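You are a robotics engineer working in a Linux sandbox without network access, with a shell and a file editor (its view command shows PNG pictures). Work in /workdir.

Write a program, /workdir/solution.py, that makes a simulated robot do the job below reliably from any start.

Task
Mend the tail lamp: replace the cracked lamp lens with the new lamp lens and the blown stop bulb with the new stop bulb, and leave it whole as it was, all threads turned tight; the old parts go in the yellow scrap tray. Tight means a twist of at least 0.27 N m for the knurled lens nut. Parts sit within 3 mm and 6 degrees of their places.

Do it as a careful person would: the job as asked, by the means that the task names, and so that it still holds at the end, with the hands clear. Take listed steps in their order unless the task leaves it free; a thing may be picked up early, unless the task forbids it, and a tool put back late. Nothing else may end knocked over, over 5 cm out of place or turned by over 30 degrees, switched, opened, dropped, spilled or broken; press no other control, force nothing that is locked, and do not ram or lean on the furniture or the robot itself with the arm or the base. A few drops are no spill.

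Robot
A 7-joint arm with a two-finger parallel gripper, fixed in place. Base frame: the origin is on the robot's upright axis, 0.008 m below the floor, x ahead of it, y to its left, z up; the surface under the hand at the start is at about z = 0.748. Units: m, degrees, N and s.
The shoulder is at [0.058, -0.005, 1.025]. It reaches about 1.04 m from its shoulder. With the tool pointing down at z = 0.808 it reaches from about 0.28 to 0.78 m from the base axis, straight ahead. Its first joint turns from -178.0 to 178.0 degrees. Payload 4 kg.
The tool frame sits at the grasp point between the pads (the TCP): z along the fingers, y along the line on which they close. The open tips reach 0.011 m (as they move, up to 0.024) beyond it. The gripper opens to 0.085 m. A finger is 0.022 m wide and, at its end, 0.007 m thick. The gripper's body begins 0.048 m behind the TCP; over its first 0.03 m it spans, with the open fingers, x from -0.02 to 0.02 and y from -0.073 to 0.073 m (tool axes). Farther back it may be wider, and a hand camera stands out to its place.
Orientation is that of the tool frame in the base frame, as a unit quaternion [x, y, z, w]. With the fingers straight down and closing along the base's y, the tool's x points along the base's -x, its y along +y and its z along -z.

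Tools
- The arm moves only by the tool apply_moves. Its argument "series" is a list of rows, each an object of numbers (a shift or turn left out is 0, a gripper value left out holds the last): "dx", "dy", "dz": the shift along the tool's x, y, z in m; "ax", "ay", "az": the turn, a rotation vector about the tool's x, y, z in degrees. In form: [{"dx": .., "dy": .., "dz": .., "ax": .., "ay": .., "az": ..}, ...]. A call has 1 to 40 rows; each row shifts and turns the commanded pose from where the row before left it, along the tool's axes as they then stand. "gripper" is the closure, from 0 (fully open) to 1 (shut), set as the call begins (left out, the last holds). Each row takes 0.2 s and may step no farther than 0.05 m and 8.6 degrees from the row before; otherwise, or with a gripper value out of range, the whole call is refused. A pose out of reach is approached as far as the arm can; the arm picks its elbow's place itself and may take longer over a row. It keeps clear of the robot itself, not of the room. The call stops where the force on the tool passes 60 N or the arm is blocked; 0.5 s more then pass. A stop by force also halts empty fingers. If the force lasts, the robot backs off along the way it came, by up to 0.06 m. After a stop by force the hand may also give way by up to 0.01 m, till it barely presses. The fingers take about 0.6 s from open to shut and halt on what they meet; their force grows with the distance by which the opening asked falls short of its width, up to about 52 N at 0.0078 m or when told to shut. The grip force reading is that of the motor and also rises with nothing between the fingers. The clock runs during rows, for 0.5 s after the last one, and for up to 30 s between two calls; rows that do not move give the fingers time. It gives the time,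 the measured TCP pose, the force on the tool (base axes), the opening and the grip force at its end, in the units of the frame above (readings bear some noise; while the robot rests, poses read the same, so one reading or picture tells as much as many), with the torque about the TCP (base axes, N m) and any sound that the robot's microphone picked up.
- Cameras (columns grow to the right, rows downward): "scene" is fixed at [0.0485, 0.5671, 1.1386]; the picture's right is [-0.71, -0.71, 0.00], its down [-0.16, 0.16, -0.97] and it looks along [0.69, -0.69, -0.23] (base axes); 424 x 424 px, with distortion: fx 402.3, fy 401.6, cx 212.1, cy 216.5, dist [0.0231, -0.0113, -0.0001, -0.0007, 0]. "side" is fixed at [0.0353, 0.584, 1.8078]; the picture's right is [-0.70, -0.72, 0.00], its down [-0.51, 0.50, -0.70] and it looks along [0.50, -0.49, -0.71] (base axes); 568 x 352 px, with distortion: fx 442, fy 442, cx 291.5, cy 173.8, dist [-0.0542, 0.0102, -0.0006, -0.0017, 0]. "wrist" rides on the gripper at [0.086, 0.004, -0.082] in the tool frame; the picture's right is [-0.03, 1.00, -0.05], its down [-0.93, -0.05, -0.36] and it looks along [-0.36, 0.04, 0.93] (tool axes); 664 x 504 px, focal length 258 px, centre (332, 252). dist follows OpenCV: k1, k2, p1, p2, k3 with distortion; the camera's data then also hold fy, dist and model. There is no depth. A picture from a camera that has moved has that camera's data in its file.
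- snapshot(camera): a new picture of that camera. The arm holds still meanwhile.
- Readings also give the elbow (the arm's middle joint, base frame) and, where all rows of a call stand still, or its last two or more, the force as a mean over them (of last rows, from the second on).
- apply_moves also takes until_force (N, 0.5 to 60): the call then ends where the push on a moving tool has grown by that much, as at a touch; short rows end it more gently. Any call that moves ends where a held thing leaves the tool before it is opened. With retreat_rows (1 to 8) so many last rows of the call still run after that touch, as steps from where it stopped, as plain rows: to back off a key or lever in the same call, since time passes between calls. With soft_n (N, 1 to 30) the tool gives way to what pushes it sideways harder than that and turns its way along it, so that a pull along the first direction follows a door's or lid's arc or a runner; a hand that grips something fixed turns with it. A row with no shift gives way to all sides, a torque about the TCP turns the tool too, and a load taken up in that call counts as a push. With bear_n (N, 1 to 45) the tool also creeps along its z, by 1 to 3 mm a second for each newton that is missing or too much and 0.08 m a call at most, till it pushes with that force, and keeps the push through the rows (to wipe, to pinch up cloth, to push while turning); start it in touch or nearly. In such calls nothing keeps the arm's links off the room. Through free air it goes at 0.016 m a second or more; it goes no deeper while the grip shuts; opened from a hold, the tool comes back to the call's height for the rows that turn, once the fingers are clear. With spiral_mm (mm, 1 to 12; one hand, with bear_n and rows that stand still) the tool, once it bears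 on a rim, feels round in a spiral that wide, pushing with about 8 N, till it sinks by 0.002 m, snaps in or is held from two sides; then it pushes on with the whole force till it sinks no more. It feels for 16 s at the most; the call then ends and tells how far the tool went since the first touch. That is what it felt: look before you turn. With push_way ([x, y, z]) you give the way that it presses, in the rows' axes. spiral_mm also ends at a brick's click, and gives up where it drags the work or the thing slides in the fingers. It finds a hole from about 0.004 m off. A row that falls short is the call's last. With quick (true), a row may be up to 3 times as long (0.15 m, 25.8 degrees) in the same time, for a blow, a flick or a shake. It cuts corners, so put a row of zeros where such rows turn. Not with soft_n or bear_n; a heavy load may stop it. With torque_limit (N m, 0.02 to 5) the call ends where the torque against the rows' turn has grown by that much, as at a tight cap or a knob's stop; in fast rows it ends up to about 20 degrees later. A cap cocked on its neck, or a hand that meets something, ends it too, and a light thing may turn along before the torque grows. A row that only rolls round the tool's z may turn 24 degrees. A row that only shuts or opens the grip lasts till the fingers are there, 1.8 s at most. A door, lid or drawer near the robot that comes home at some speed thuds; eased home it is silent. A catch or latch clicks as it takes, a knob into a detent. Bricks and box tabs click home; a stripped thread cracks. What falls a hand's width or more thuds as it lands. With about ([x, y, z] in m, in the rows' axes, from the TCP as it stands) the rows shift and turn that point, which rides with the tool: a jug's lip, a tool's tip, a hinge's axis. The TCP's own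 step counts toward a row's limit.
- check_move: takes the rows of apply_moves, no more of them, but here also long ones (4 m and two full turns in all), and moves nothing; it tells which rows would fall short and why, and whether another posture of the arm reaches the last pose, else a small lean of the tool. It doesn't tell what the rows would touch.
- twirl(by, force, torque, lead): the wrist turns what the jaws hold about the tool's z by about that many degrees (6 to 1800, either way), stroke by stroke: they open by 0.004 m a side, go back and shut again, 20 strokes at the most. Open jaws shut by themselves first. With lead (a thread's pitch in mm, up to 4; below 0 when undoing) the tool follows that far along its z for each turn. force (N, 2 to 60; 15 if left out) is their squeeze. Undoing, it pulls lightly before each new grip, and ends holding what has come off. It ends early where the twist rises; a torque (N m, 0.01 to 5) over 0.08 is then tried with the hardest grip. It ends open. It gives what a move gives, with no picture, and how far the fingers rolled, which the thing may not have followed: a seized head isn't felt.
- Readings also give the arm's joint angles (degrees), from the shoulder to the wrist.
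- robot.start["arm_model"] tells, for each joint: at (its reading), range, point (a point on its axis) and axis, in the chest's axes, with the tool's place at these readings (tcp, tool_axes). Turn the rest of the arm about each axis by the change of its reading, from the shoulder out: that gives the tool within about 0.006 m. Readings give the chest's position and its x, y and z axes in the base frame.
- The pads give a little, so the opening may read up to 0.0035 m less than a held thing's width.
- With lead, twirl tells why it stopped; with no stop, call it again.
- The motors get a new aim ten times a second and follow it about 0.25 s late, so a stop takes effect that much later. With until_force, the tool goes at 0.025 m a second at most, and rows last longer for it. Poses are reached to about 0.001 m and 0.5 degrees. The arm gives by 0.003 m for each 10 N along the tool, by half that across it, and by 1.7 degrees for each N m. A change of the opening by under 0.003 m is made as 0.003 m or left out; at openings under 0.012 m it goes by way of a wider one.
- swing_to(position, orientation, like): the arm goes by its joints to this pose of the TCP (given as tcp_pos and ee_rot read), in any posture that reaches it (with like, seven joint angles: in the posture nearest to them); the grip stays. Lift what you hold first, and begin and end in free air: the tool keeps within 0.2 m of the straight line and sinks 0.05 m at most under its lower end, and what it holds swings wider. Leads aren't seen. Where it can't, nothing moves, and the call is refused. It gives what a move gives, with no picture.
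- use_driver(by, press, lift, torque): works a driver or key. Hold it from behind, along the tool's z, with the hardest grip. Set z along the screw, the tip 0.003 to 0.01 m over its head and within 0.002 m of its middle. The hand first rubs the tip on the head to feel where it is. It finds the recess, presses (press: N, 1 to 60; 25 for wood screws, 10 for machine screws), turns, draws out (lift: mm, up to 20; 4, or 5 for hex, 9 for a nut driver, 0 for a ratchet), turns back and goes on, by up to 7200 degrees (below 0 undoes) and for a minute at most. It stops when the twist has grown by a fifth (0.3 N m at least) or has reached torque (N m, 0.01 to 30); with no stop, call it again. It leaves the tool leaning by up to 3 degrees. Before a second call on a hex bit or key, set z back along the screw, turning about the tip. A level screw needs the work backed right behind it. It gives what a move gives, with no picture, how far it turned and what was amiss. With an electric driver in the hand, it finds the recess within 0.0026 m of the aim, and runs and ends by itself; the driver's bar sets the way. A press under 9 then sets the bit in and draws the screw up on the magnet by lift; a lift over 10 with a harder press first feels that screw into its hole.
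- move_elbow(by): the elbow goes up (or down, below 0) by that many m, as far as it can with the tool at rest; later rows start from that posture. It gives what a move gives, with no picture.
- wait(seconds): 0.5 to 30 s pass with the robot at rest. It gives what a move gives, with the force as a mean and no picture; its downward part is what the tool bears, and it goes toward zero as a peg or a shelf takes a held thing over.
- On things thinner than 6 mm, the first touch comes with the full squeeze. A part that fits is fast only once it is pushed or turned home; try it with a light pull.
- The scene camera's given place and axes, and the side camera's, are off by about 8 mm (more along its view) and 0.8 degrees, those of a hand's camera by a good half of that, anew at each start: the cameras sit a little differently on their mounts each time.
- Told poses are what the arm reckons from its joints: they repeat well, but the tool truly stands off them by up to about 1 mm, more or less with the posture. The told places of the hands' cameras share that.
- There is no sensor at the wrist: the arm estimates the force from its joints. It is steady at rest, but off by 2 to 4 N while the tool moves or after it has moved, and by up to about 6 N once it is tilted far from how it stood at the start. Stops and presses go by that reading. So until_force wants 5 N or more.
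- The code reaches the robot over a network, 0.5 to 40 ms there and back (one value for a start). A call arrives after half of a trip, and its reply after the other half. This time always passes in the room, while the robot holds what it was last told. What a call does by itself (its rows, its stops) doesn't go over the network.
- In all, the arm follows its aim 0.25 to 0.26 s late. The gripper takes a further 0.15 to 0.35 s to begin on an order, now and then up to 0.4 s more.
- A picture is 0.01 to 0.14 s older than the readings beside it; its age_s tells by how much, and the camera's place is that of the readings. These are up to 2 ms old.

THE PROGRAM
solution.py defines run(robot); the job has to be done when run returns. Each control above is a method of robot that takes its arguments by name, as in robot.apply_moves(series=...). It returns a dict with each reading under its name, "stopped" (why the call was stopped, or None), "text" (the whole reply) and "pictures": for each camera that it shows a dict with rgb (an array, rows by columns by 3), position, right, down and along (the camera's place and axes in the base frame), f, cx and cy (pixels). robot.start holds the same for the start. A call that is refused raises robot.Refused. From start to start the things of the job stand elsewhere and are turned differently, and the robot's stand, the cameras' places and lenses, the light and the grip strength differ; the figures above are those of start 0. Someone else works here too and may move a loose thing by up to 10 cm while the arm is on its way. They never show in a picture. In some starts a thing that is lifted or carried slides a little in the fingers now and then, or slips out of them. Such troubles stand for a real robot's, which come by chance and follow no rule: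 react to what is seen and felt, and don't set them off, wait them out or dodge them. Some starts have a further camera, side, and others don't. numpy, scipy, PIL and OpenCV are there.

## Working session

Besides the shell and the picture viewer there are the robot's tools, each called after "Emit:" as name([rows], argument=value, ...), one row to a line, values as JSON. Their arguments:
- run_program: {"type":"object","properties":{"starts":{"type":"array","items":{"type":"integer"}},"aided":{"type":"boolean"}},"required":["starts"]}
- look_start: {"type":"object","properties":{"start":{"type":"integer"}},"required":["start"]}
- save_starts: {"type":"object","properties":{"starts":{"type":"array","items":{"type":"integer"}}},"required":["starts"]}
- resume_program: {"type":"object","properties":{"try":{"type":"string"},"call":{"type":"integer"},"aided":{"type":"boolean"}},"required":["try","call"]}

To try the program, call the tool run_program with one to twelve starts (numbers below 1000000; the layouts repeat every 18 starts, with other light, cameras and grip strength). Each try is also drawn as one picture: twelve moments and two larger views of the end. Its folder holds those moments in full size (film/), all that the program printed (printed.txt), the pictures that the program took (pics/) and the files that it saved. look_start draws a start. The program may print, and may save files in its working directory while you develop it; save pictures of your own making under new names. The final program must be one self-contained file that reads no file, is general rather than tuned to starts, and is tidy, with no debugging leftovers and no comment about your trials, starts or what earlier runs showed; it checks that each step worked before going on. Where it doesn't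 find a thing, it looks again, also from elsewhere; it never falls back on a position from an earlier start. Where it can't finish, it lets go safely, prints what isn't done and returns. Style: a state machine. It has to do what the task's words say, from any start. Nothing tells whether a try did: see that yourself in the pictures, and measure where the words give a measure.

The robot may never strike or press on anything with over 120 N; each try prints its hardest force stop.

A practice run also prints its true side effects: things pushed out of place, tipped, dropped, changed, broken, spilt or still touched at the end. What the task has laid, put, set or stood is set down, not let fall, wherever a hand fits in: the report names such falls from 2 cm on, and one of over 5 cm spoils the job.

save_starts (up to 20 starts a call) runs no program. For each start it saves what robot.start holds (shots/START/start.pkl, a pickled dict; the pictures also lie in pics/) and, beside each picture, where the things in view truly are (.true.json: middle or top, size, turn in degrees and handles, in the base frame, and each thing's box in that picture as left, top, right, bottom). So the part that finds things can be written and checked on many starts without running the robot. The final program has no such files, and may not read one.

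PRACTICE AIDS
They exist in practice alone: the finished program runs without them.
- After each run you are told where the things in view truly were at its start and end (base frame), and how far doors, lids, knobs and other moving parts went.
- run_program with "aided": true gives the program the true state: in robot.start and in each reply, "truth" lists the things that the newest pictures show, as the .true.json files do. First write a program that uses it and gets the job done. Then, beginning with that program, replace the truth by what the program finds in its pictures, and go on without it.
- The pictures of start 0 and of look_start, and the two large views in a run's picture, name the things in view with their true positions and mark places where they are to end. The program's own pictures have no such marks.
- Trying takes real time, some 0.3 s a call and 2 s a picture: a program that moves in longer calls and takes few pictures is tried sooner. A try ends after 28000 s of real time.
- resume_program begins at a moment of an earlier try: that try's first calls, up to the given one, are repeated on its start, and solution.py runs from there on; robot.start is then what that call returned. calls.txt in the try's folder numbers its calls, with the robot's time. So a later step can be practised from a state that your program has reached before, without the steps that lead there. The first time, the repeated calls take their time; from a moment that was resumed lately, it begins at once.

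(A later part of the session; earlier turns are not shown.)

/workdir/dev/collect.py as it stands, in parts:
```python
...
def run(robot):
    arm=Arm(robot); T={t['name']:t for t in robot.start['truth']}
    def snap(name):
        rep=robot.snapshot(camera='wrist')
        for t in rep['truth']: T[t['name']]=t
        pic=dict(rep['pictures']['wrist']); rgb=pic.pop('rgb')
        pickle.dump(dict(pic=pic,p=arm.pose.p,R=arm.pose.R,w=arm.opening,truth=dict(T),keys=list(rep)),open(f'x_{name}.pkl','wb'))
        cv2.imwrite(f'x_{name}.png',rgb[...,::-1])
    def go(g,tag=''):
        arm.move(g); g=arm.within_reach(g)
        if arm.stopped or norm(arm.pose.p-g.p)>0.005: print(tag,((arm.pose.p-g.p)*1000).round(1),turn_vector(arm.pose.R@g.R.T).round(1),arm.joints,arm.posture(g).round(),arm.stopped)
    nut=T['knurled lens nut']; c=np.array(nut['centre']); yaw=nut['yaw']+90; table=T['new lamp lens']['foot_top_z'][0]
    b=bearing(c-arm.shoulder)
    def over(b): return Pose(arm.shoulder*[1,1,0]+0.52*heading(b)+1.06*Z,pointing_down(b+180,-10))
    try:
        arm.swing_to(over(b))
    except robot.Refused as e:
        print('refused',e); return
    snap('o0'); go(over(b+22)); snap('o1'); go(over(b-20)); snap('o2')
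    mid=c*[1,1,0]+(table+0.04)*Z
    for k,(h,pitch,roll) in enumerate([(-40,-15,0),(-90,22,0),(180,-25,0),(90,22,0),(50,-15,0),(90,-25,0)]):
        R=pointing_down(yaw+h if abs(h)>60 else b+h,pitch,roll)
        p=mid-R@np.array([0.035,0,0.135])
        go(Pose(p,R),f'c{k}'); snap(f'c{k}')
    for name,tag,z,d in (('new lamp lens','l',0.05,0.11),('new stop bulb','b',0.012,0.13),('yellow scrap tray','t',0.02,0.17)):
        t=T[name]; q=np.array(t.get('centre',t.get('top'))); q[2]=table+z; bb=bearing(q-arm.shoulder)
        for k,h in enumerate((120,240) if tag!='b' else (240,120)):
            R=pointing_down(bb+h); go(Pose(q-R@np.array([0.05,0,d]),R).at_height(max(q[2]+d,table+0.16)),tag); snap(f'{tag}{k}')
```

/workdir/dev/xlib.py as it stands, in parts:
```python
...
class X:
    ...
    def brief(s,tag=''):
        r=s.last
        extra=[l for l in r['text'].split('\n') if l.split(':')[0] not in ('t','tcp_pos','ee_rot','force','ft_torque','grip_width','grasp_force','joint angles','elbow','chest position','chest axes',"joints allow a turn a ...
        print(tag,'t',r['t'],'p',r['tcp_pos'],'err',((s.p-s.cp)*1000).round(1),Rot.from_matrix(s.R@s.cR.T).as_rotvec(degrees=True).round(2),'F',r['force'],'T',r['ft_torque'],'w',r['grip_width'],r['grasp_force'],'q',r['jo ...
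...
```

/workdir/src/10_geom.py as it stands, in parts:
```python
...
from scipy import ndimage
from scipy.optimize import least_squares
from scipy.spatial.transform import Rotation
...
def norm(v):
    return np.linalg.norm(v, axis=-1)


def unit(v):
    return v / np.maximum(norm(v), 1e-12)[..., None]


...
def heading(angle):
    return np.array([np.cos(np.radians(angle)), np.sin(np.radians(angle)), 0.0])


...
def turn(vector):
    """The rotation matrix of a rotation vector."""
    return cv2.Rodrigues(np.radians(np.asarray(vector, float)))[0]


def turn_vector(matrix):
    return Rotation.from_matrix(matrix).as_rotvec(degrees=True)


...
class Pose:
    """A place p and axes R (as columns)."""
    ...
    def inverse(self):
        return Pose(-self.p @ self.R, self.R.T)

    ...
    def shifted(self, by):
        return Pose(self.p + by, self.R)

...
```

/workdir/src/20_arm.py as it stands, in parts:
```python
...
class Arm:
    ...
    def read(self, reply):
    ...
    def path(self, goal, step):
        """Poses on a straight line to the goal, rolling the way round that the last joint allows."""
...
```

View /workdir/pics/m1.png

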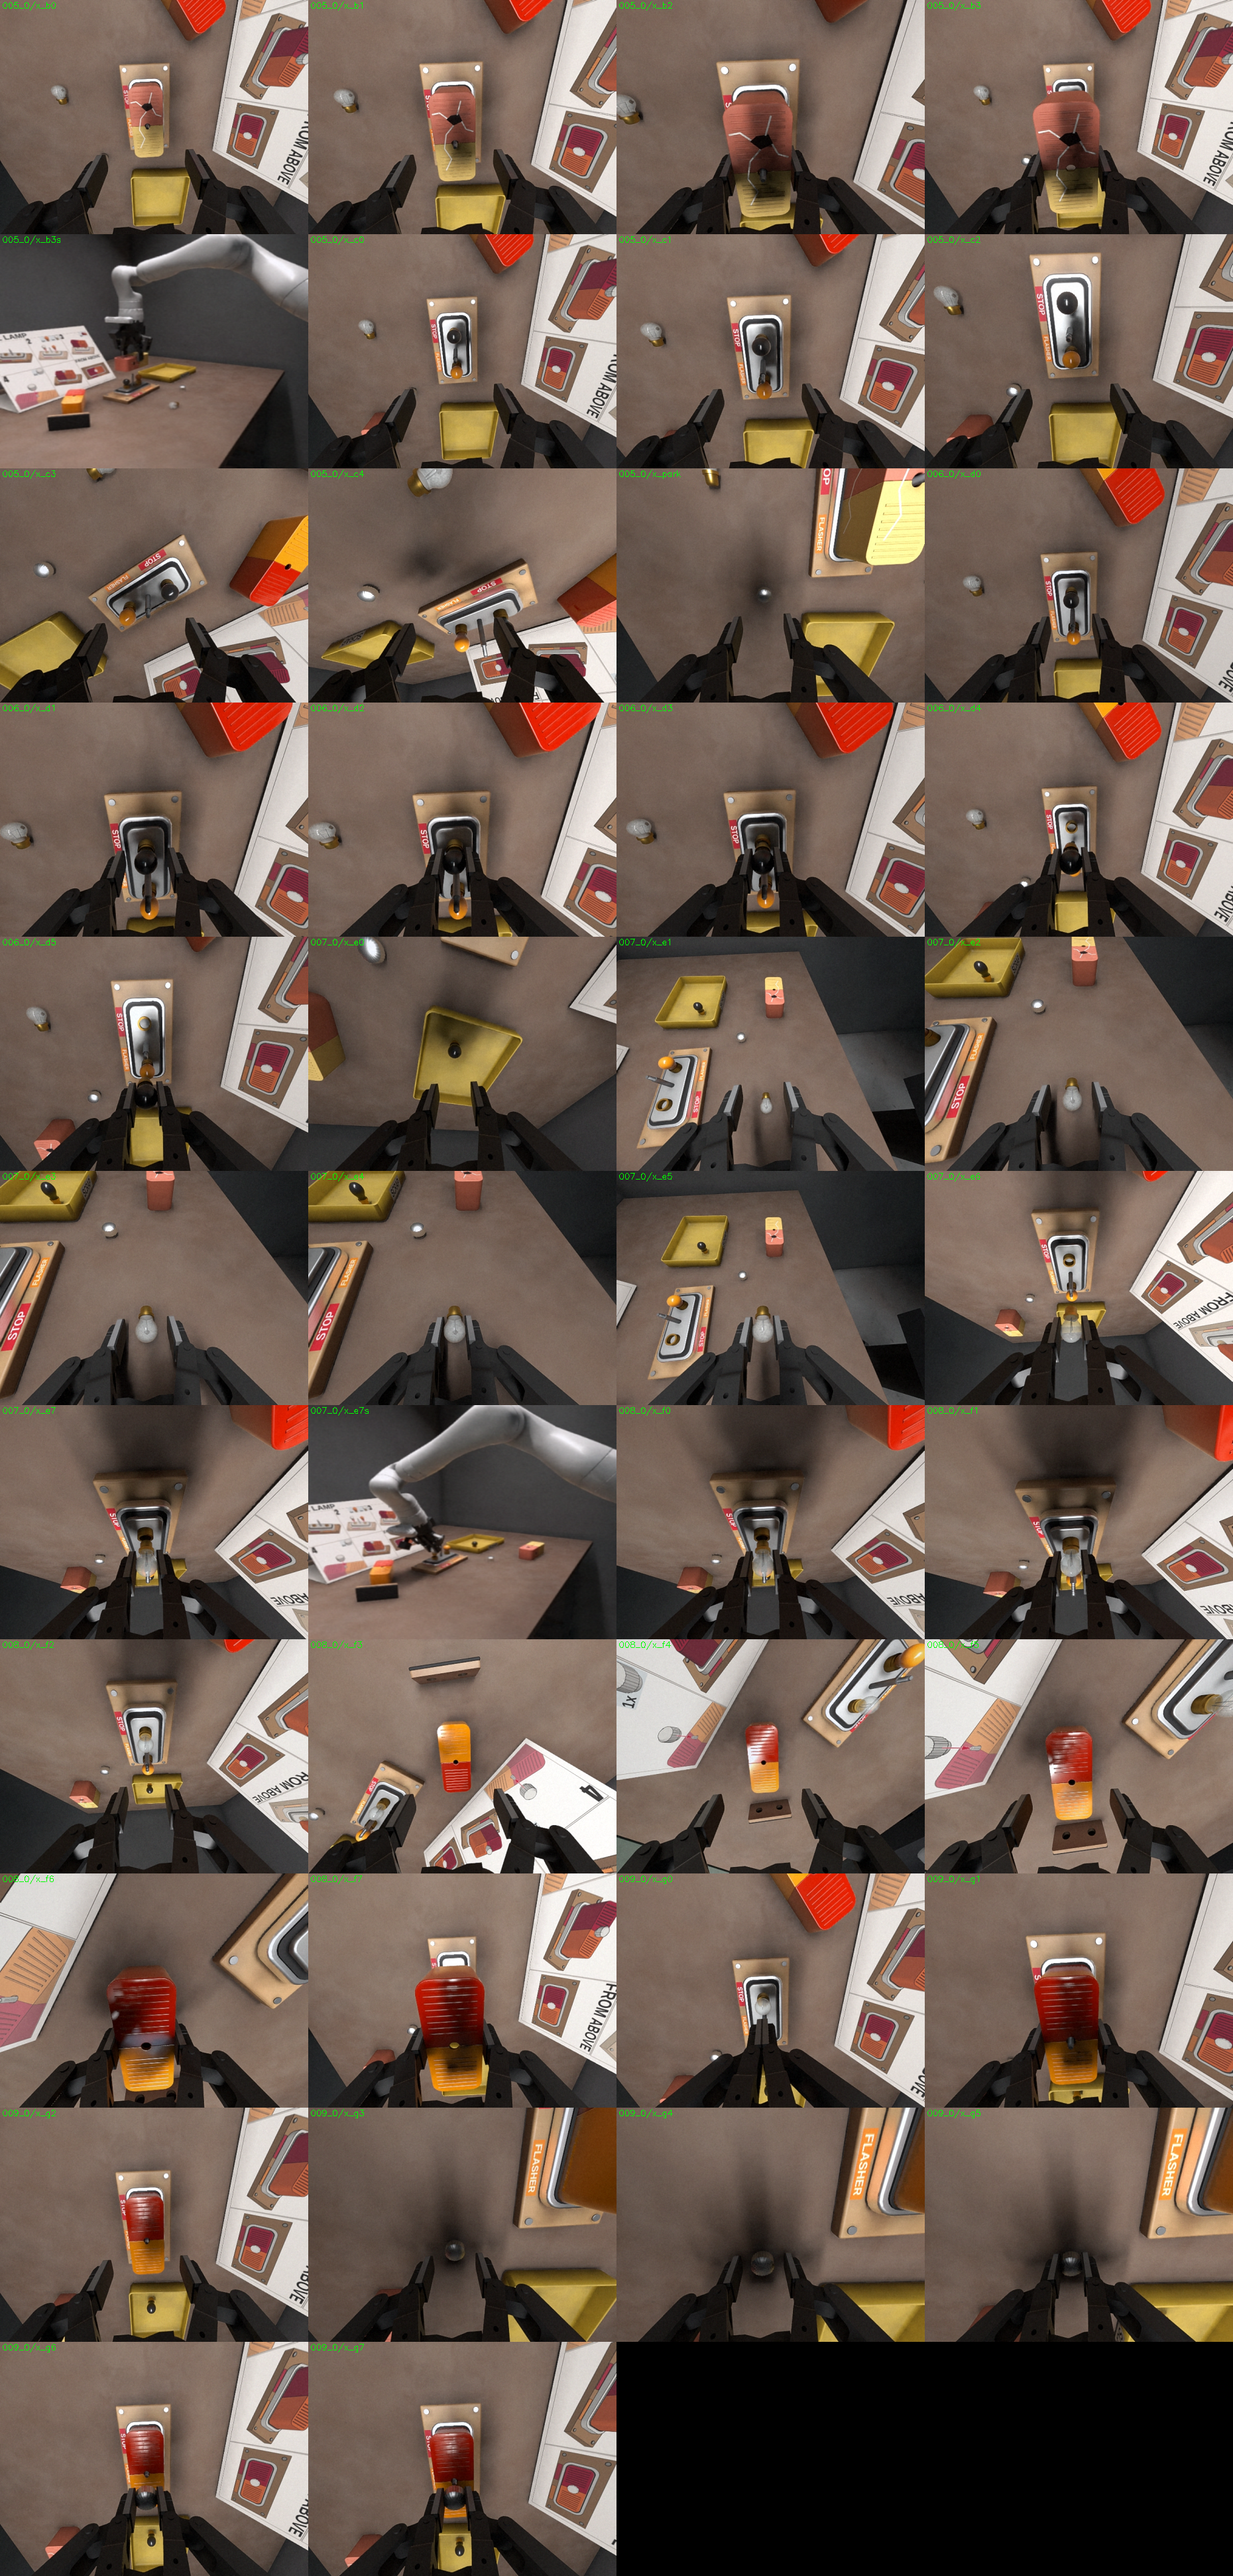

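```bash
cd /workdir && sed -i 's/^from scipy.optimize import least_squares$/from scipy.spatial import ConvexHull/' src/10_geom.py && cat > src/15_shapes.py <<'E'
# ------------------------------------------------------------------------------------------ shapes


class Part:
    """A convex body or a flat figure, spanned by points. Only bodies hide things or are in the way."""

    def __init__(self, *points):
        self.points = np.vstack(points)
        self.solid = np.linalg.matrix_rank(self.points - self.points[0], 1e-6) == 3
        if self.solid:
            self.faces = np.unique(ConvexHull(self.points).equations.round(5), axis=0)

    def heights(self, points):
        return points @ self.faces[:, :3].T + self.faces[:, 3]

    def hides(self, points, eye, margin):
        near, far = self.heights(eye) - margin, self.heights(points) - margin
        cut = near / np.where(near == far, 1e-12, near - far)
        enter = np.where(near > 0, np.where(far < 0, cut, 2), 0).max(-1)
        leave = np.where((near <= 0) & (far > 0), cut, 1).min(-1)
        return enter < leave


class Thing:
    """Parts at a pose, stretched along their own axes by `size`."""

    def __init__(self, parts, pose, size=1.0):
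        self.parts, self.pose, self.size = parts, pose, size * np.ones(3)
        self.bodies = [part for part in parts if part.solid]

    def at(self, points):
        return self.pose.at(points * self.size)

    def local(self, points):
        return self.pose.local(points) / self.size

    def put(self, pose):
        return Thing(self.parts, pose, self.size)

    def points(self):
        return self.at(np.vstack([part.points for part in self.parts]))

    def distance(self, points):
        return np.min([part.heights(self.local(points)).max(-1) for part in self.bodies], axis=0)

    def hides(self, points, eye, margin, but=None):
        hidden = np.zeros(len(points), bool)
        for part in self.bodies:
            if part is not but:
                hidden |= part.hides(self.local(points), self.local(eye), margin)
        return hidden


def ring(radius, z, x=0.0, y=0.0):
    return np.array([[x, y, z] + radius * heading(a) for a in range(0, 360, 12)])


def oblong(length, width, corner, z, x=0.0, y=0.0):
    """A level rectangle with round corners."""
    inner = np.array([length / 2 - corner, width / 2 - corner, 0])
    return np.array([[x, y, z] + inner * np.sign(heading(quarter + 45)) + corner * heading(quarter + a)
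                     for quarter in range(0, 360, 90) for a in (range(0, 91, 15) if corner else [0])])


def slab(length, width, corner, low, high, x=0.0, y=0.0):
    return Part(oblong(length, width, corner, low, x, y), oblong(length, width, corner, high, x, y))


def ball(radius, z, x=0.0):
    return [ring(radius * heading(a)[0], z + radius * heading(a)[1], x) for a in range(-75, 91, 15)]


LENS_LENGTH, LENS_WIDTH, LENS_HEIGHT = 0.127, 0.052, 0.051
LENS_SEAT = 0.033


E
cat > src/30_sight.py <<'E'
# ------------------------------------------------------------------------------------------- sight


class View:
    """A picture with its camera; `mount` is how the camera truly stands against its told pose."""

    def __init__(self, picture, hand=None, mount=Pose()):
        self.rgb = cv2.GaussianBlur(picture["rgb"].astype(np.float32), (0, 0), 0.6)
        self.told = Pose(picture["position"], np.array([picture[axis] for axis in ("right", "down", "along")]).T)
        self.camera = self.told * mount
        self.focal, self.centre = picture["f"], np.array([picture["cx"], picture["cy"]]) - 0.5
        self.hand = hand

    def project(self, points, camera=None):
        q = (camera or self.camera).local(points)
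        return self.focal * q[..., :2] / np.maximum(q[..., 2:], 0.005) + self.centre

    def rays(self, pixels):
        q = (np.asarray(pixels) - self.centre) / self.focal
        return unit(q @ self.camera.R.T[:2] + self.camera.z)

    def inside(self, pixels, border=2):
        return ((pixels >= border) & (pixels < np.array(self.rgb.shape[1::-1]) - 1 - border)).all(-1)

    def outline(self, thing, others=(), spacing=3.0):
        """Visible points on the outlines of a thing's parts (its own axes), with their outward normals."""
        points, normals = [], []
        for part in thing.parts:
            pixels = self.project(thing.at(part.points))
            loop = cv2.convexHull(pixels.astype(np.float32), returnPoints=False)[:, 0]
            loop = np.append(loop, loop[0])
            sides = np.diff(pixels[loop], axis=0)
            run = np.append(0, np.cumsum(norm(sides)))
            marks = np.arange(spacing / 2, run[-1], max(spacing, run[-1] / 300))
            side = np.searchsorted(run, marks) - 1
            found = np.stack([np.interp(marks, run, axis) for axis in part.points[loop].T], -1)
            seen = ~thing.hides(thing.at(found), self.camera.p, -0.0003, but=part)
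            points.append(found[seen])
            normals.append(unit(sides[side][seen, ::-1] * [1, -1]))
        points, normals = np.vstack(points), np.vstack(normals)
        seen = self.inside(self.project(thing.at(points)))
        for other in (self.hand, *others):
            if other:
                seen &= ~other.hides(thing.at(points), self.camera.p, 0.001)
        return points[seen], normals[seen]

    def edges(self, pixels, normals, reach):
        """The offset of the likeliest edge along each normal, and how distinct it is (0 to 1)."""
        steps = np.arange(-np.ceil(2 * reach + 2), np.ceil(2 * reach + 2) + 0.1, 0.5)
        line = pixels[:, None] + steps[:, None] * normals[:, None]
        left, mid, right = (sample(self.rgb, line + k * normals[:, None, ::-1] * [1, -1]) for k in (-1.5, 0, 1.5))
        colour = (left + mid + right) / 3
        slope = norm(colour[:, 2:] - colour[:, :-2])
        contrast = np.maximum(slope - norm(left - right)[:, 1:-1] / 3, 0) / (norm(colour[:, 1:-1]) + 80)
        distinct = (contrast ** 2 / (contrast ** 2 + 0.03 ** 2))[:, 1:-1]
        before, peak, after = slope[:, :-2], slope[:, 1:-1], slope[:, 2:]
        distinct *= (peak >= before) & (peak > after)
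        offset = steps[2:-2] + 0.25 * (after - before) / np.maximum(2 * peak - before - after, np.abs(after - before) + 1e-6)
        best = np.arange(len(pixels)), np.argmax(distinct * np.exp(-0.5 * (offset / reach) ** 2), axis=1)
        return offset[best], distinct[best]


def sample(image, pixels):
    flat = np.asarray(pixels, np.float32).reshape(-1, 1, 2)
    values = [cv2.remap(image, flat[k:k + 30000], None, cv2.INTER_LINEAR, borderMode=cv2.BORDER_REPLICATE)
              for k in range(0, len(flat), 30000)]
    return np.concatenate(values or [[]]).reshape(pixels.shape[:-1] + image.shape[2:])


def fit(thing, views, leeway, reach=6.0, frame=None, others=()):
    """Move a thing till its outlines lie on edges.

    leeway: how far each of these may well be off, 0 where it is known: shift (3) and turn (3) in
    `frame`, scale, stretch (3), and the camera's shift (3) and turn (3).
    """
    frame = frame or Pose(thing.pose.p)
    leeway = np.pad(np.array(leeway, float), (0, 16 - len(leeway)))
    basis = np.diag(leeway)[leeway > 0]

    def varied(u):
        q = u @ basis
        pose = frame * Pose(q[:3], turn(q[3:6])) * frame.inverse() * thing.pose
        return Thing(thing.parts, pose, thing.size * (1 + q[6] + q[7:10])), Pose(q[10:13], turn(q[13:]))

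    u = np.zeros(len(basis))
    for near in np.geomspace(reach, 0.6, 12).clip(1.0):
        now, mount = varied(u)
        nudged = [varied(u + 1e-3 * e) for e in np.eye(len(u))]
        slopes, offsets, weights = [], [], []
        for view in views:
            points, normals = view.outline(now, others)
            pixels = view.project(now.at(points), view.camera * mount)
            offset, distinct = view.edges(pixels, normals, near)
            slopes.append(np.stack([((view.project(t.at(points), view.camera * m) - pixels) * normals).sum(-1)
                                    for t, m in nudged], -1) / 1e-3)
            offsets.append(offset)
            weights.append(distinct)
        slopes, offsets, weights = np.vstack(slopes), np.hstack(offsets), np.hstack(weights)
        step = np.zeros(len(u))
        for _ in range(3):
            weighted = slopes.T * weights / (1 + ((offsets - slopes @ step) / near) ** 2) ** 2 / near ** 2
            step = np.linalg.solve(weighted @ slopes + np.eye(len(u)), weighted @ offsets - u)
        u += step
    now, mount = varied(u)
    now.support = (weights * np.exp(-0.5 * offsets ** 2)).sum() / (len(weights) + 3)
    now.doubt = np.sqrt(np.diag(np.linalg.inv(weighted @ slopes + np.eye(len(u))))) @ basis
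    return now, mount


E
cat > dev/v.py <<'E'
import glob,pickle,sys,time,os
exec(''.join(open(f).read() for f in sorted(glob.glob('/workdir/src/*.py'))))
np.set_printoptions(precision=4, suppress=True, linewidth=200)
STARTS=sorted(int(d.split('/')[-1]) for d in glob.glob('/workdir/data/*'))
def raw(path):
    d=pickle.load(open(path+'.pkl','rb')); d['pic']['rgb']=cv2.imread(path+'.png')[...,::-1]; return d
def load(path,mount=Pose()):
    d=raw(path); tool=Pose(d['p'],d['R'])
    v=View(d['pic'],Thing(hand_parts(d['w']),tool) if 'hand_parts' in globals() else None,mount); v.T=d['truth']; v.tool=tool; v.w=d['w']; v.raw=d['pic']['rgb']; v.name='/'.join(path.split('/')[-2:]); return v
def overlay(v,things,zoom=3,half=None,centre=None,others=()):
    pts=[v.project(t.at(v.outline(t,others)[0])) for t in things]
    allp=np.vstack(pts) if sum(map(len,pts)) else np.array([[332,252.]])
    c=(allp.min(0)+allp.max(0))/2 if centre is None else np.array(centre,float)
    if half is None: half=(allp.max(0)-allp.min(0)).max()/2+8
    size=zoom if zoom>20 else int(2*half*zoom); k=size/(2*half)
    M=np.array([[k,0,-k*(c[0]-half)],[0,k,-k*(c[1]-half)]])
    im=cv2.warpAffine(np.ascontiguousarray(v.raw[...,::-1]),M,(size,size),flags=cv2.INTER_CUBIC)
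    for p,col in zip(pts,itertools.cycle([(0,255,0),(255,255,0),(255,0,255)])):
        for q in p@M[:,:2].T+M[:,2]: cv2.circle(im,(int(q[0]*16),int(q[1]*16)),10,col,-1,cv2.LINE_AA,4)
    cv2.putText(im,v.name,(3,12),0,0.45,(255,255,255),1)
    return im
def sheet(ims,cols,name='m1'):
    ims=list(ims)
    while len(ims)%cols: ims.append(np.zeros_like(ims[0]))
    cv2.imwrite(f'/workdir/pics/{name}.png',np.vstack([np.hstack(ims[k:k+cols]) for k in range(0,len(ims),cols)]))
def true_lamp(T):
    t=T['cracked lamp lens']; return Pose([*t['centre'][:2],T['new lamp lens']['foot_top_z'][0]],turn(t['yaw']*Z)), t['size'][0]/0.127
def rect(v,origin,ax,ay,w,h,ppm=8,grid=5):
    "picture rectified to a plane, mm grid"
    u,t=np.meshgrid(np.arange(-w*ppm//2,w*ppm//2)/ppm/1000,-np.arange(-h*ppm//2,h*ppm//2)/ppm/1000)
    px=v.project(origin+u[...,None]*ax+t[...,None]*ay).astype(np.float32)
    im=cv2.remap(np.ascontiguousarray(v.raw[...,::-1]),px,None,cv2.INTER_CUBIC)
    for a in range(-(w//2//grid)*grid,w//2+1,grid):
        for b in range(-(h//2//grid)*grid,h//2+1,grid):
            cv2.circle(im,(w*ppm//2+a*ppm,h*ppm//2-b*ppm),2 if a%(2*grid)==0 and b%(2*grid)==0 else 1,(0,255,0) if a and b else (255,255,0),-1)
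    return im
E
sed -n 1,200p dev/xlib.py | grep -n -A6 "def snap"; cat > dev/t1.py <<'E'
exec(open('dev/v.py').read())
top=LENS_SEAT+LENS_HEIGHT
parts=[Part(oblong(.127,.052,.013,top))]
for n in STARTS[:6]:
    vs=[load(f'data/{n}/x_{k}') for k in 'c0 c1 c2 c3 c4 c5 o0 o1 o2'.split()]
    P,s=true_lamp(vs[0].T); t0=time.time()
    t,m=fit(Thing(parts,P,s),vs,[.005,.005,.005,0,0,3,.03,0,0,0,.005,.005,.005,.5,.5,.5],8)
    print(n,((t.at(top*Z)-P.at(top*s*Z))*1000).round(1),turn_vector(t.pose.R@P.R.T).round(1),round(t.size[0]/s,4),(m.p*1000).round(1),turn_vector(m.R).round(2),round(t.support,2),round(time.time()-t0,2))
    if n==4:
        for v in vs: v.camera=v.camera*m
        sheet([overlay(v,[t],600,130) for v in vs[:6]],3)
E
python dev/t1.py
```

```text
58:    def snap(s,name,cam='wrist'):
59-        rep=s.r.snapshot(camera=cam)
60-        tr=rep.get('truth')
61-        if tr:
62-            for t in (tr['things'] if isinstance(tr,dict) else tr): s.truth[t['name']]=t
63-        pic=dict(rep['pictures'][cam]); pic['tcp']=s.p; pic['R']=s.R; pic['truth']=dict(s.truth); pic['w']=s.last['grip_width']
64-        pickle.dump(pic,open(f'x_{name}.pkl','wb'))
0 [ 0.   0.5 -0.2] [0.  0.  0.2] 0.9999 [ 2.1  1.8 -1.1] [-0.51 -0.48  0.15] 0.81 0.12
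1 [-0.4  0.4 -0. ] [ 0.   0.  -0.1] 1.0047 [-5.7  0.5  9.7] [-0.08  0.2   0.44] 0.73 0.12
2 [-0.2 -1.5  0.7] [0. 0. 0.] 0.9983 [ 2.7  1.  -2.3] [ 0.06 -0.5  -0.18] 0.75 0.13
4 [-0.1 -1.4 -1.2] [ 0.   0.  -0.2] 1.0014 [-4.2 -1.3  1.1] [-0.32 -0.23 -0.46] 0.8 0.13
5 [-0.2 -0.8 -0.4] [0.  0.  0.2] 0.9992 [ 0.9 -3.1 -3. ] [-0.31 -0.19 -0.07] 0.83 0.12
6 [-0.4  0.7 -0.8] [ 0.  0. -0.] 1.0026 [2.4 0.8 3.9] [ 0.12 -0.13 -0.19] 0.76 0.14
```

View /workdir/pics/m1.png

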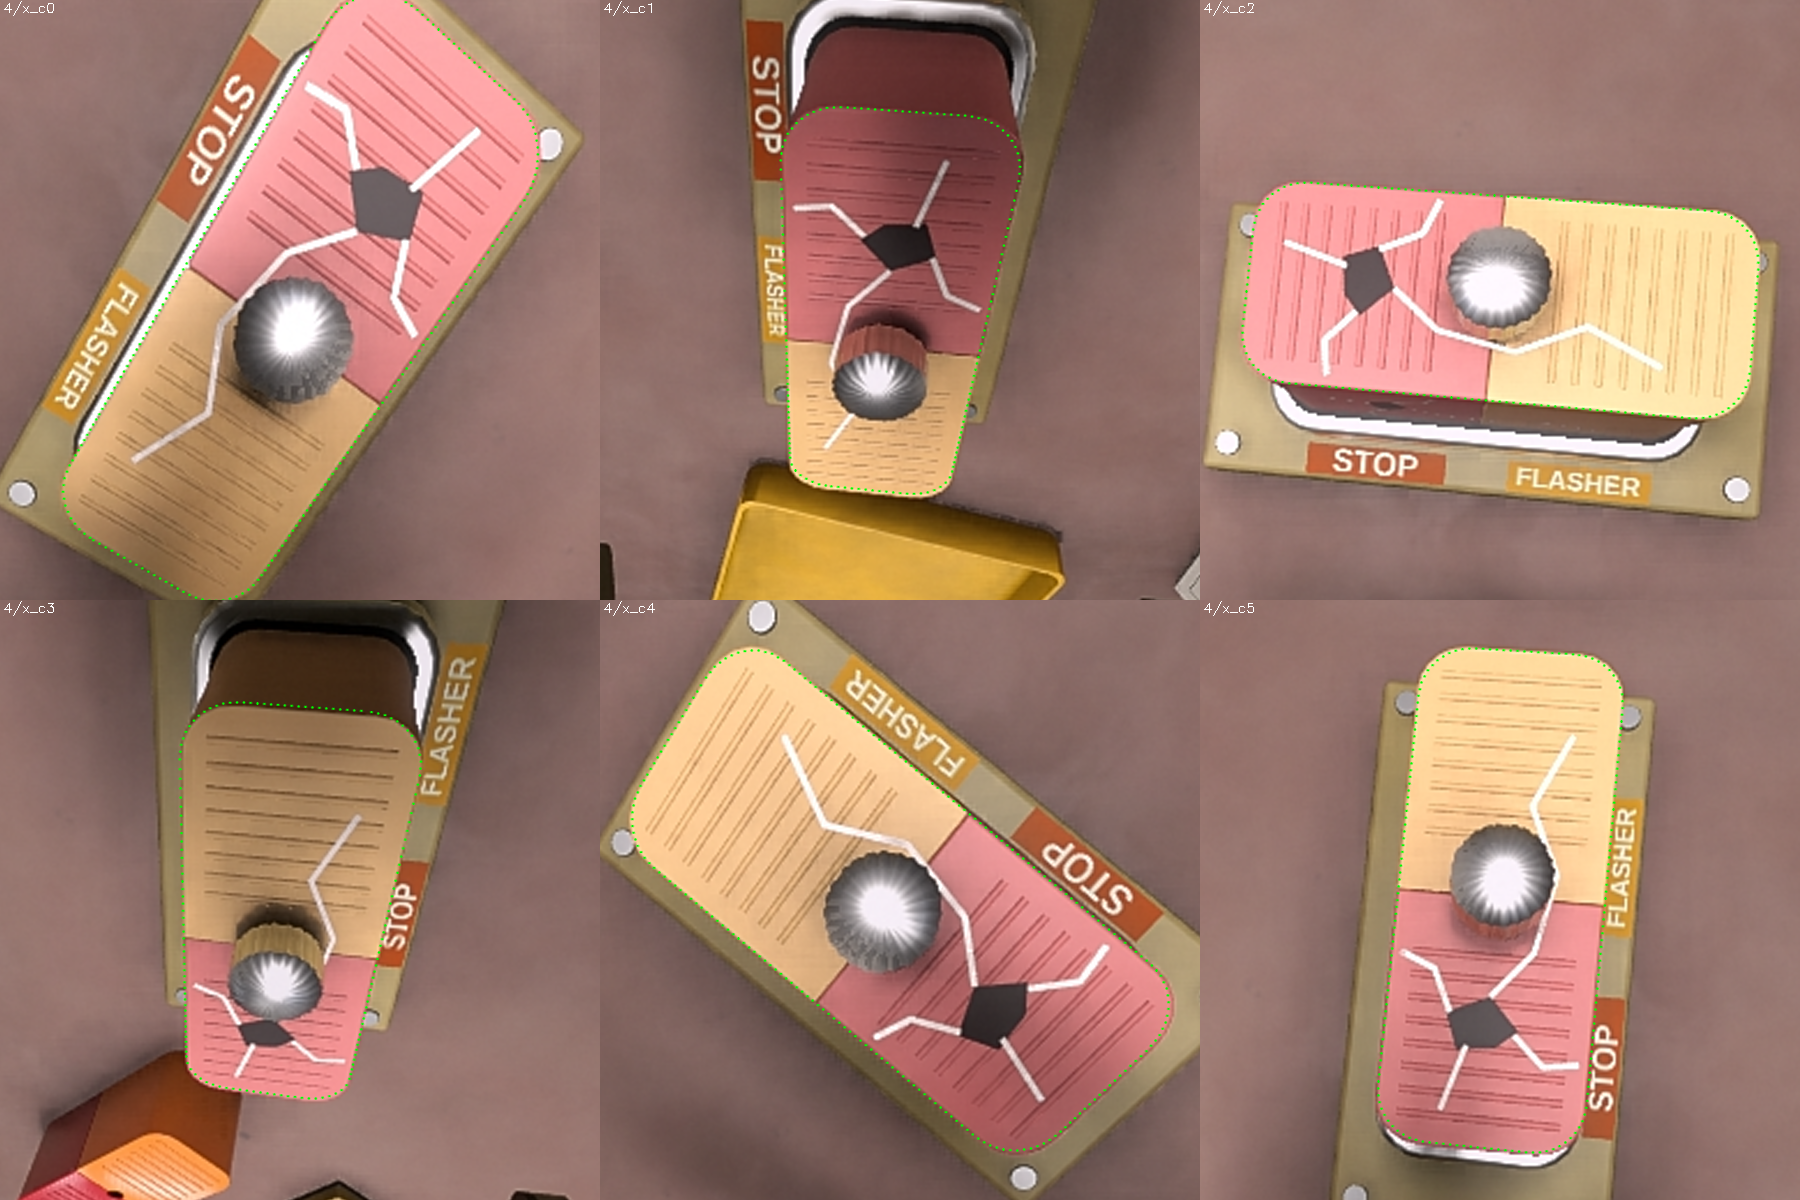

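```bash
cd /workdir && cat >> dev/v.py <<'E'
def old(path,mount=Pose()):
    d=pickle.load(open('/workdir/runs/'+path.replace('/','_start0/x_')+'.pkl','rb')); R=d['R']; R=R.as_matrix() if hasattr(R,'as_matrix') else R
    tool=Pose(d['tcp'],R); v=View(d,Thing(hand_parts(d['w']),tool) if 'hand_parts' in globals() else None,mount); v.T=d['truth']; v.tool=tool; v.w=d['w']; v.raw=d['rgb']; v.name=path; return v
E
cat > dev/t1.py <<'E'
exec(open('dev/v.py').read())
top=LENS_SEAT+LENS_HEIGHT
parts=[Part(oblong(.127,.052,.013,top))]
C={}
for n in STARTS:
    vs=[load(f'data/{n}/x_{k}') for k in 'c0 c1 c2 c3 c4 c5 o0 o1 o2'.split()]
    P,s=true_lamp(vs[0].T)
    t,m=fit(Thing(parts,P,s),vs,[.005,.005,.005,0,0,3,.03,0,0,0,.005,.005,.005,.5,.5,.5],8)
    C[n]=(t.pose.p,t.pose.R,t.size[0],m.p,m.R)
pickle.dump(C,open('dev/cal.pkl','wb'))
p,R,s,mp,mR=C[0]; P=Pose(p,R); m=Pose(mp,mR)
a=rect(old('005/c2',m),P.at(Z*.018*s),P.x*s,P.y*s,200,110)
b=rect(old('005/c4',m),P.at(Z*.05*s),P.x*s,P.z*s,200,110)
sheet([a,b],1)
E
python dev/t1.py
```

```text
(no output)
```

View /workdir/pics/m1.png

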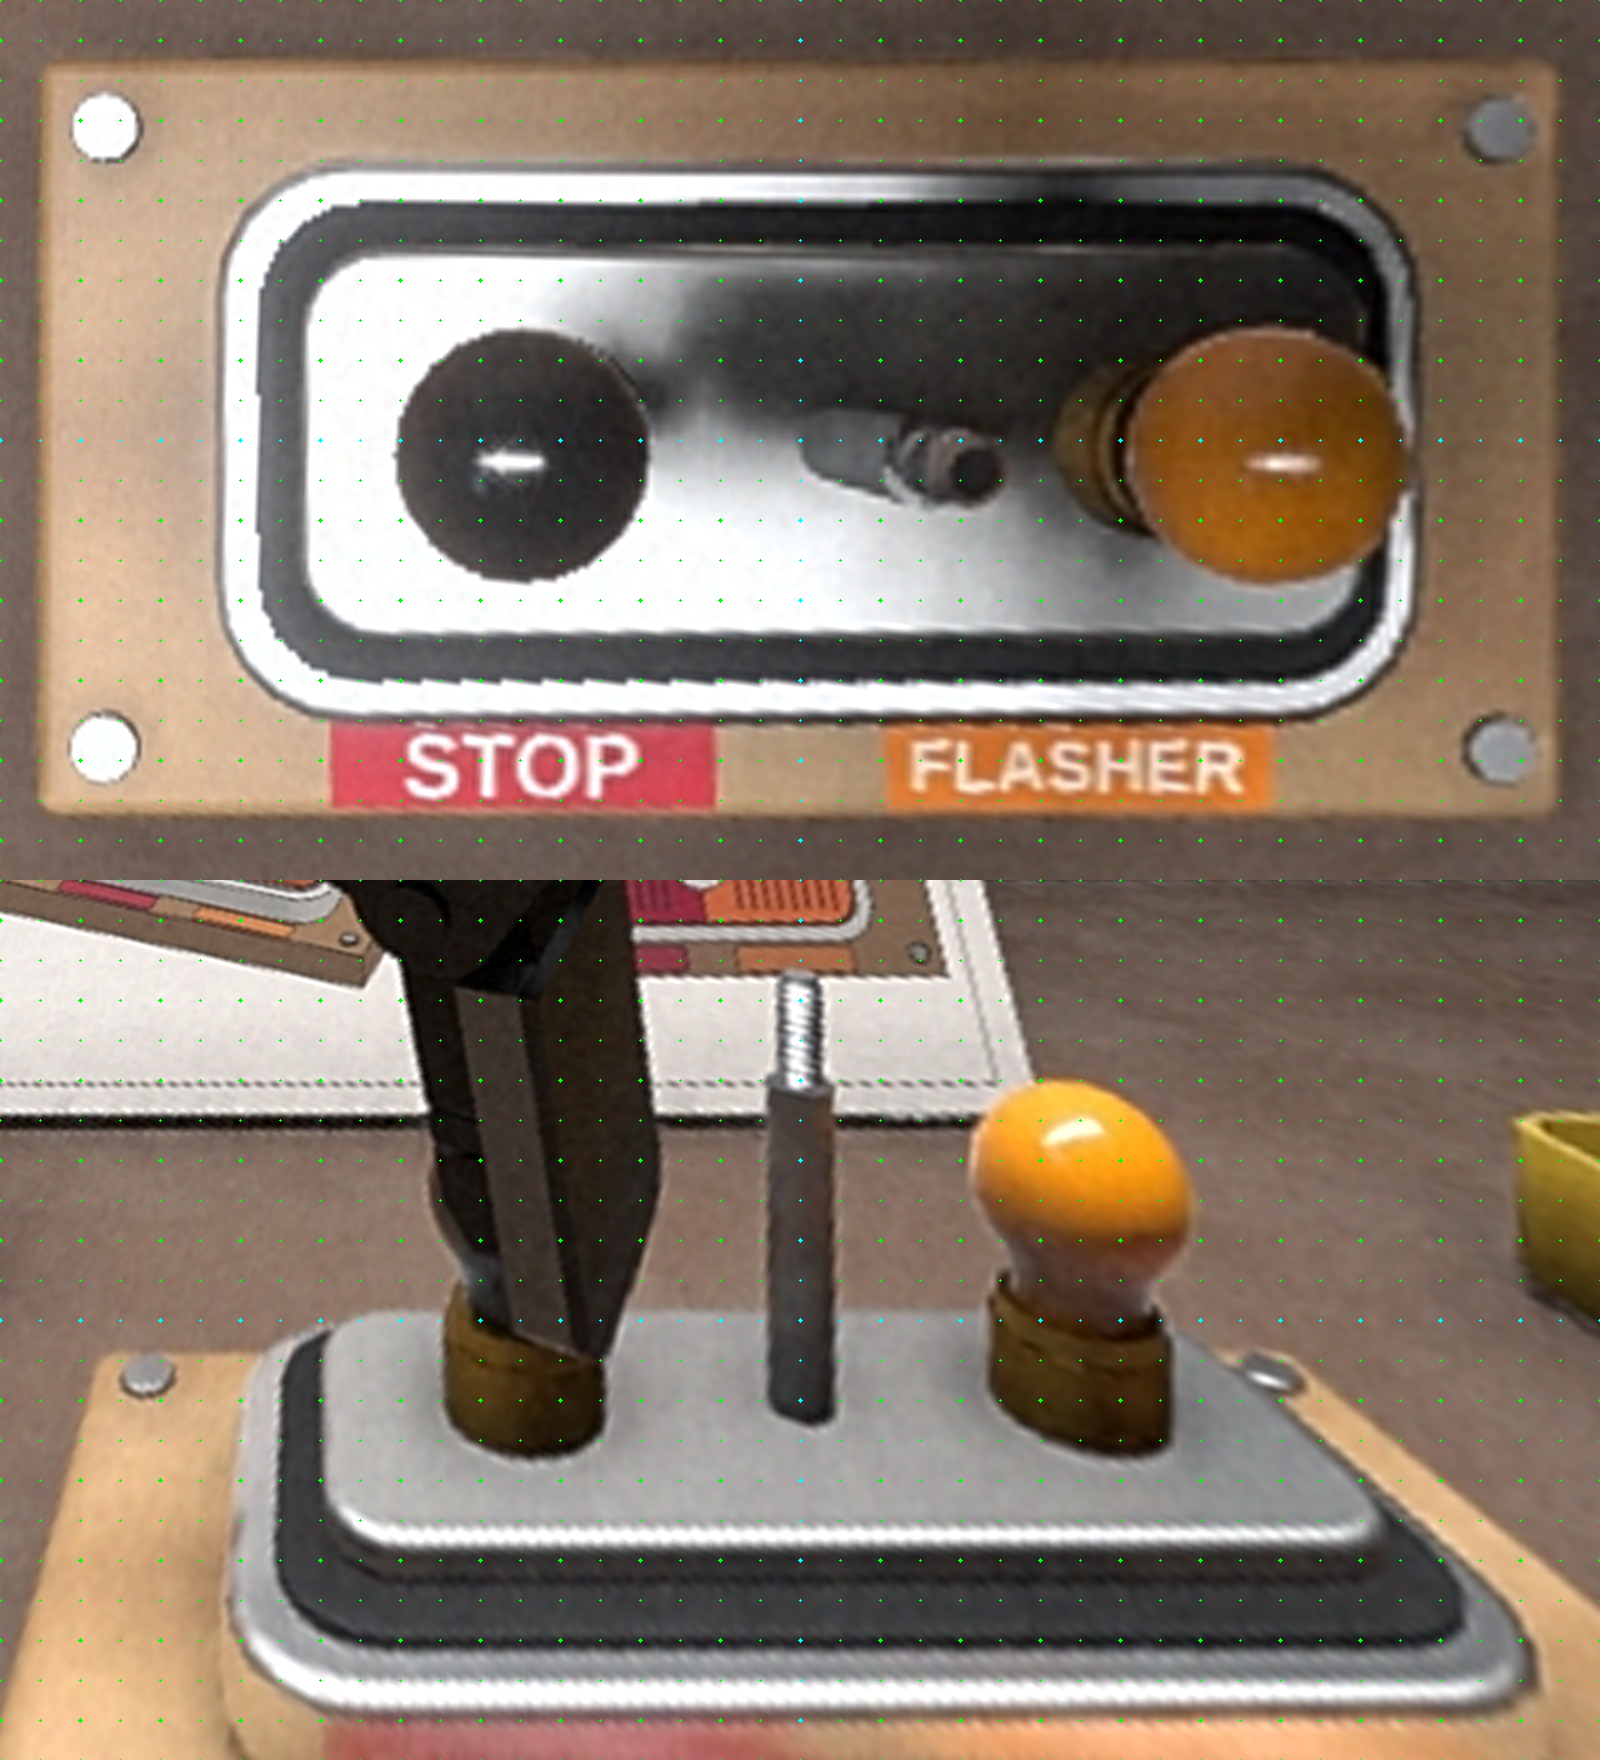

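```bash
cd /workdir && cat >> dev/v.py <<'E'
def cal(n):
    p,R,s,mp,mR=pickle.load(open('/workdir/dev/cal.pkl','rb'))[n]; return Pose(p,R),s,Pose(mp,mR)
E
cat > dev/t2.py <<'E'
exec(open('dev/v.py').read())
top=LENS_SEAT+LENS_HEIGHT
lens=slab(.127,.052,.013,.0335,top); base=slab(.139,.064,.016,.018,.031)
tests=dict(board=([Part(oblong(.19,.094,0,0))],.018,[.19,.094],[lens,base]),
 screws=([Part(ring(.0042,0,a*.087,b*.0388)) for a in(1,-1) for b in (1,-1)],.019,[.087,.0388],[lens,base]),
 labels=([Part(oblong(.048,.012,0,0,a*.0345,-.040)) for a in (1,-1)],.018,[.0345,.040],[lens,base]),
 gasket=([Part(oblong(.131,.056,.014,0))],.033,[.131,.056],[slab(.124,.049,.012,.0335,top)]),
 base=([Part(oblong(.139,.064,.016,0))],.031,[.139,.064],[lens]),
 lens=([Part(oblong(.127,.052,.013,0))],top,[.127,.052],[base]),
 nutrim=([Part(ring(.0118,0))],top+.015,[.0118,.0118],[base]),
 )
for name,(parts,z,dims,occ) in tests.items():
    out=[]
    for n in STARTS:
        P,s,m=cal(n); vs=[load(f'data/{n}/x_{k}',m) for k in 'c0 c1 c2 c3 c4 c5 o1 o2'.split()]
        t,_=fit(Thing(parts,P.shifted(z*s*Z),s),vs,[.001,.001,.003,0,0,.5,0,.03,.03],3,frame=P,others=[Thing(occ,P,s)])
        out.append([*(P.local(t.pose.p)/s*1000),*(t.size[:2]/s*dims*1000),turn_vector(t.pose.R@P.R.T)[2],t.support])
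    print(name,np.median(out,0).round(2),np.std(out,0).round(2))
P,s,m=cal(0)
ims=[]
for nm in ('003/bulb0','003/bulb1','005/b2'):
    v=old(nm,m); b=v.T['new stop bulb']; print(b)
    ims.append(rect(v,np.array(b['centre']),heading(b['yaw'])*s,heading(b['yaw']+90)*s,50,50,12))
for n,k in ((4,'c1'),(4,'c3'),(6,'b1')):
    P,s,m=cal(n); v=load(f'data/{n}/x_{k}',m); c=P.at(top*s*Z); side=unit(np.cross(c-v.camera.p,Z))
    ims.append(rect(v,c,side*s,Z*s,50,50,12))
sheet(ims,3)
E
python dev/t2.py
```

```text
board [  0.    -0.27  15.51 191.09  94.12  -0.02   0.8 ] [0.16 0.19 0.59 0.44 0.29 0.09 0.05]
screws [-0.27  0.07 19.29 86.77 38.54 -0.1   0.75] [0.23 0.17 0.6  0.16 0.11 0.12 0.04]
labels [-0.19 -0.05 16.5  34.77 40.87  0.11  0.74] [0.29 1.   1.38 0.22 0.93 0.09 0.03]
gasket [ -0.09   0.18  33.51 132.06  55.83  -0.05   0.91] [0.26 0.15 0.53 0.61 0.31 0.13 0.03]
base [ -0.17  -0.16  29.88 139.22  63.22   0.03   0.89] [0.21 0.16 0.3  0.42 0.27 0.13 0.02]
lens [ -0.04  -0.01  84.03 127.26  51.82   0.     0.8 ] [0.06 0.04 0.08 0.18 0.11 0.03 0.03]
nutrim [-0.12  0.1  99.61 11.87 11.79  0.01  0.78] [0.13 0.15 0.24 0.06 0.04 0.01 0.05]
{'name': 'new stop bulb', 'centre': [0.535, -0.002, 0.759], 'size': [0.024, 0.024, 0.038], 'yaw': -139.0, 'tilt': 81, 'foot_top_z': [0.741, 0.776]}
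{'name': 'new stop bulb', 'centre': [0.535, -0.002, 0.759], 'size': [0.024, 0.024, 0.038], 'yaw': -139.0, 'tilt': 81, 'foot_top_z': [0.741, 0.776]}
{'name': 'new stop bulb', 'centre': [0.535, -0.002, 0.759], 'size': [0.024, 0.024, 0.038], 'yaw': -139.0, 'tilt': 81, 'foot_top_z': [0.741, 0.776]}
```

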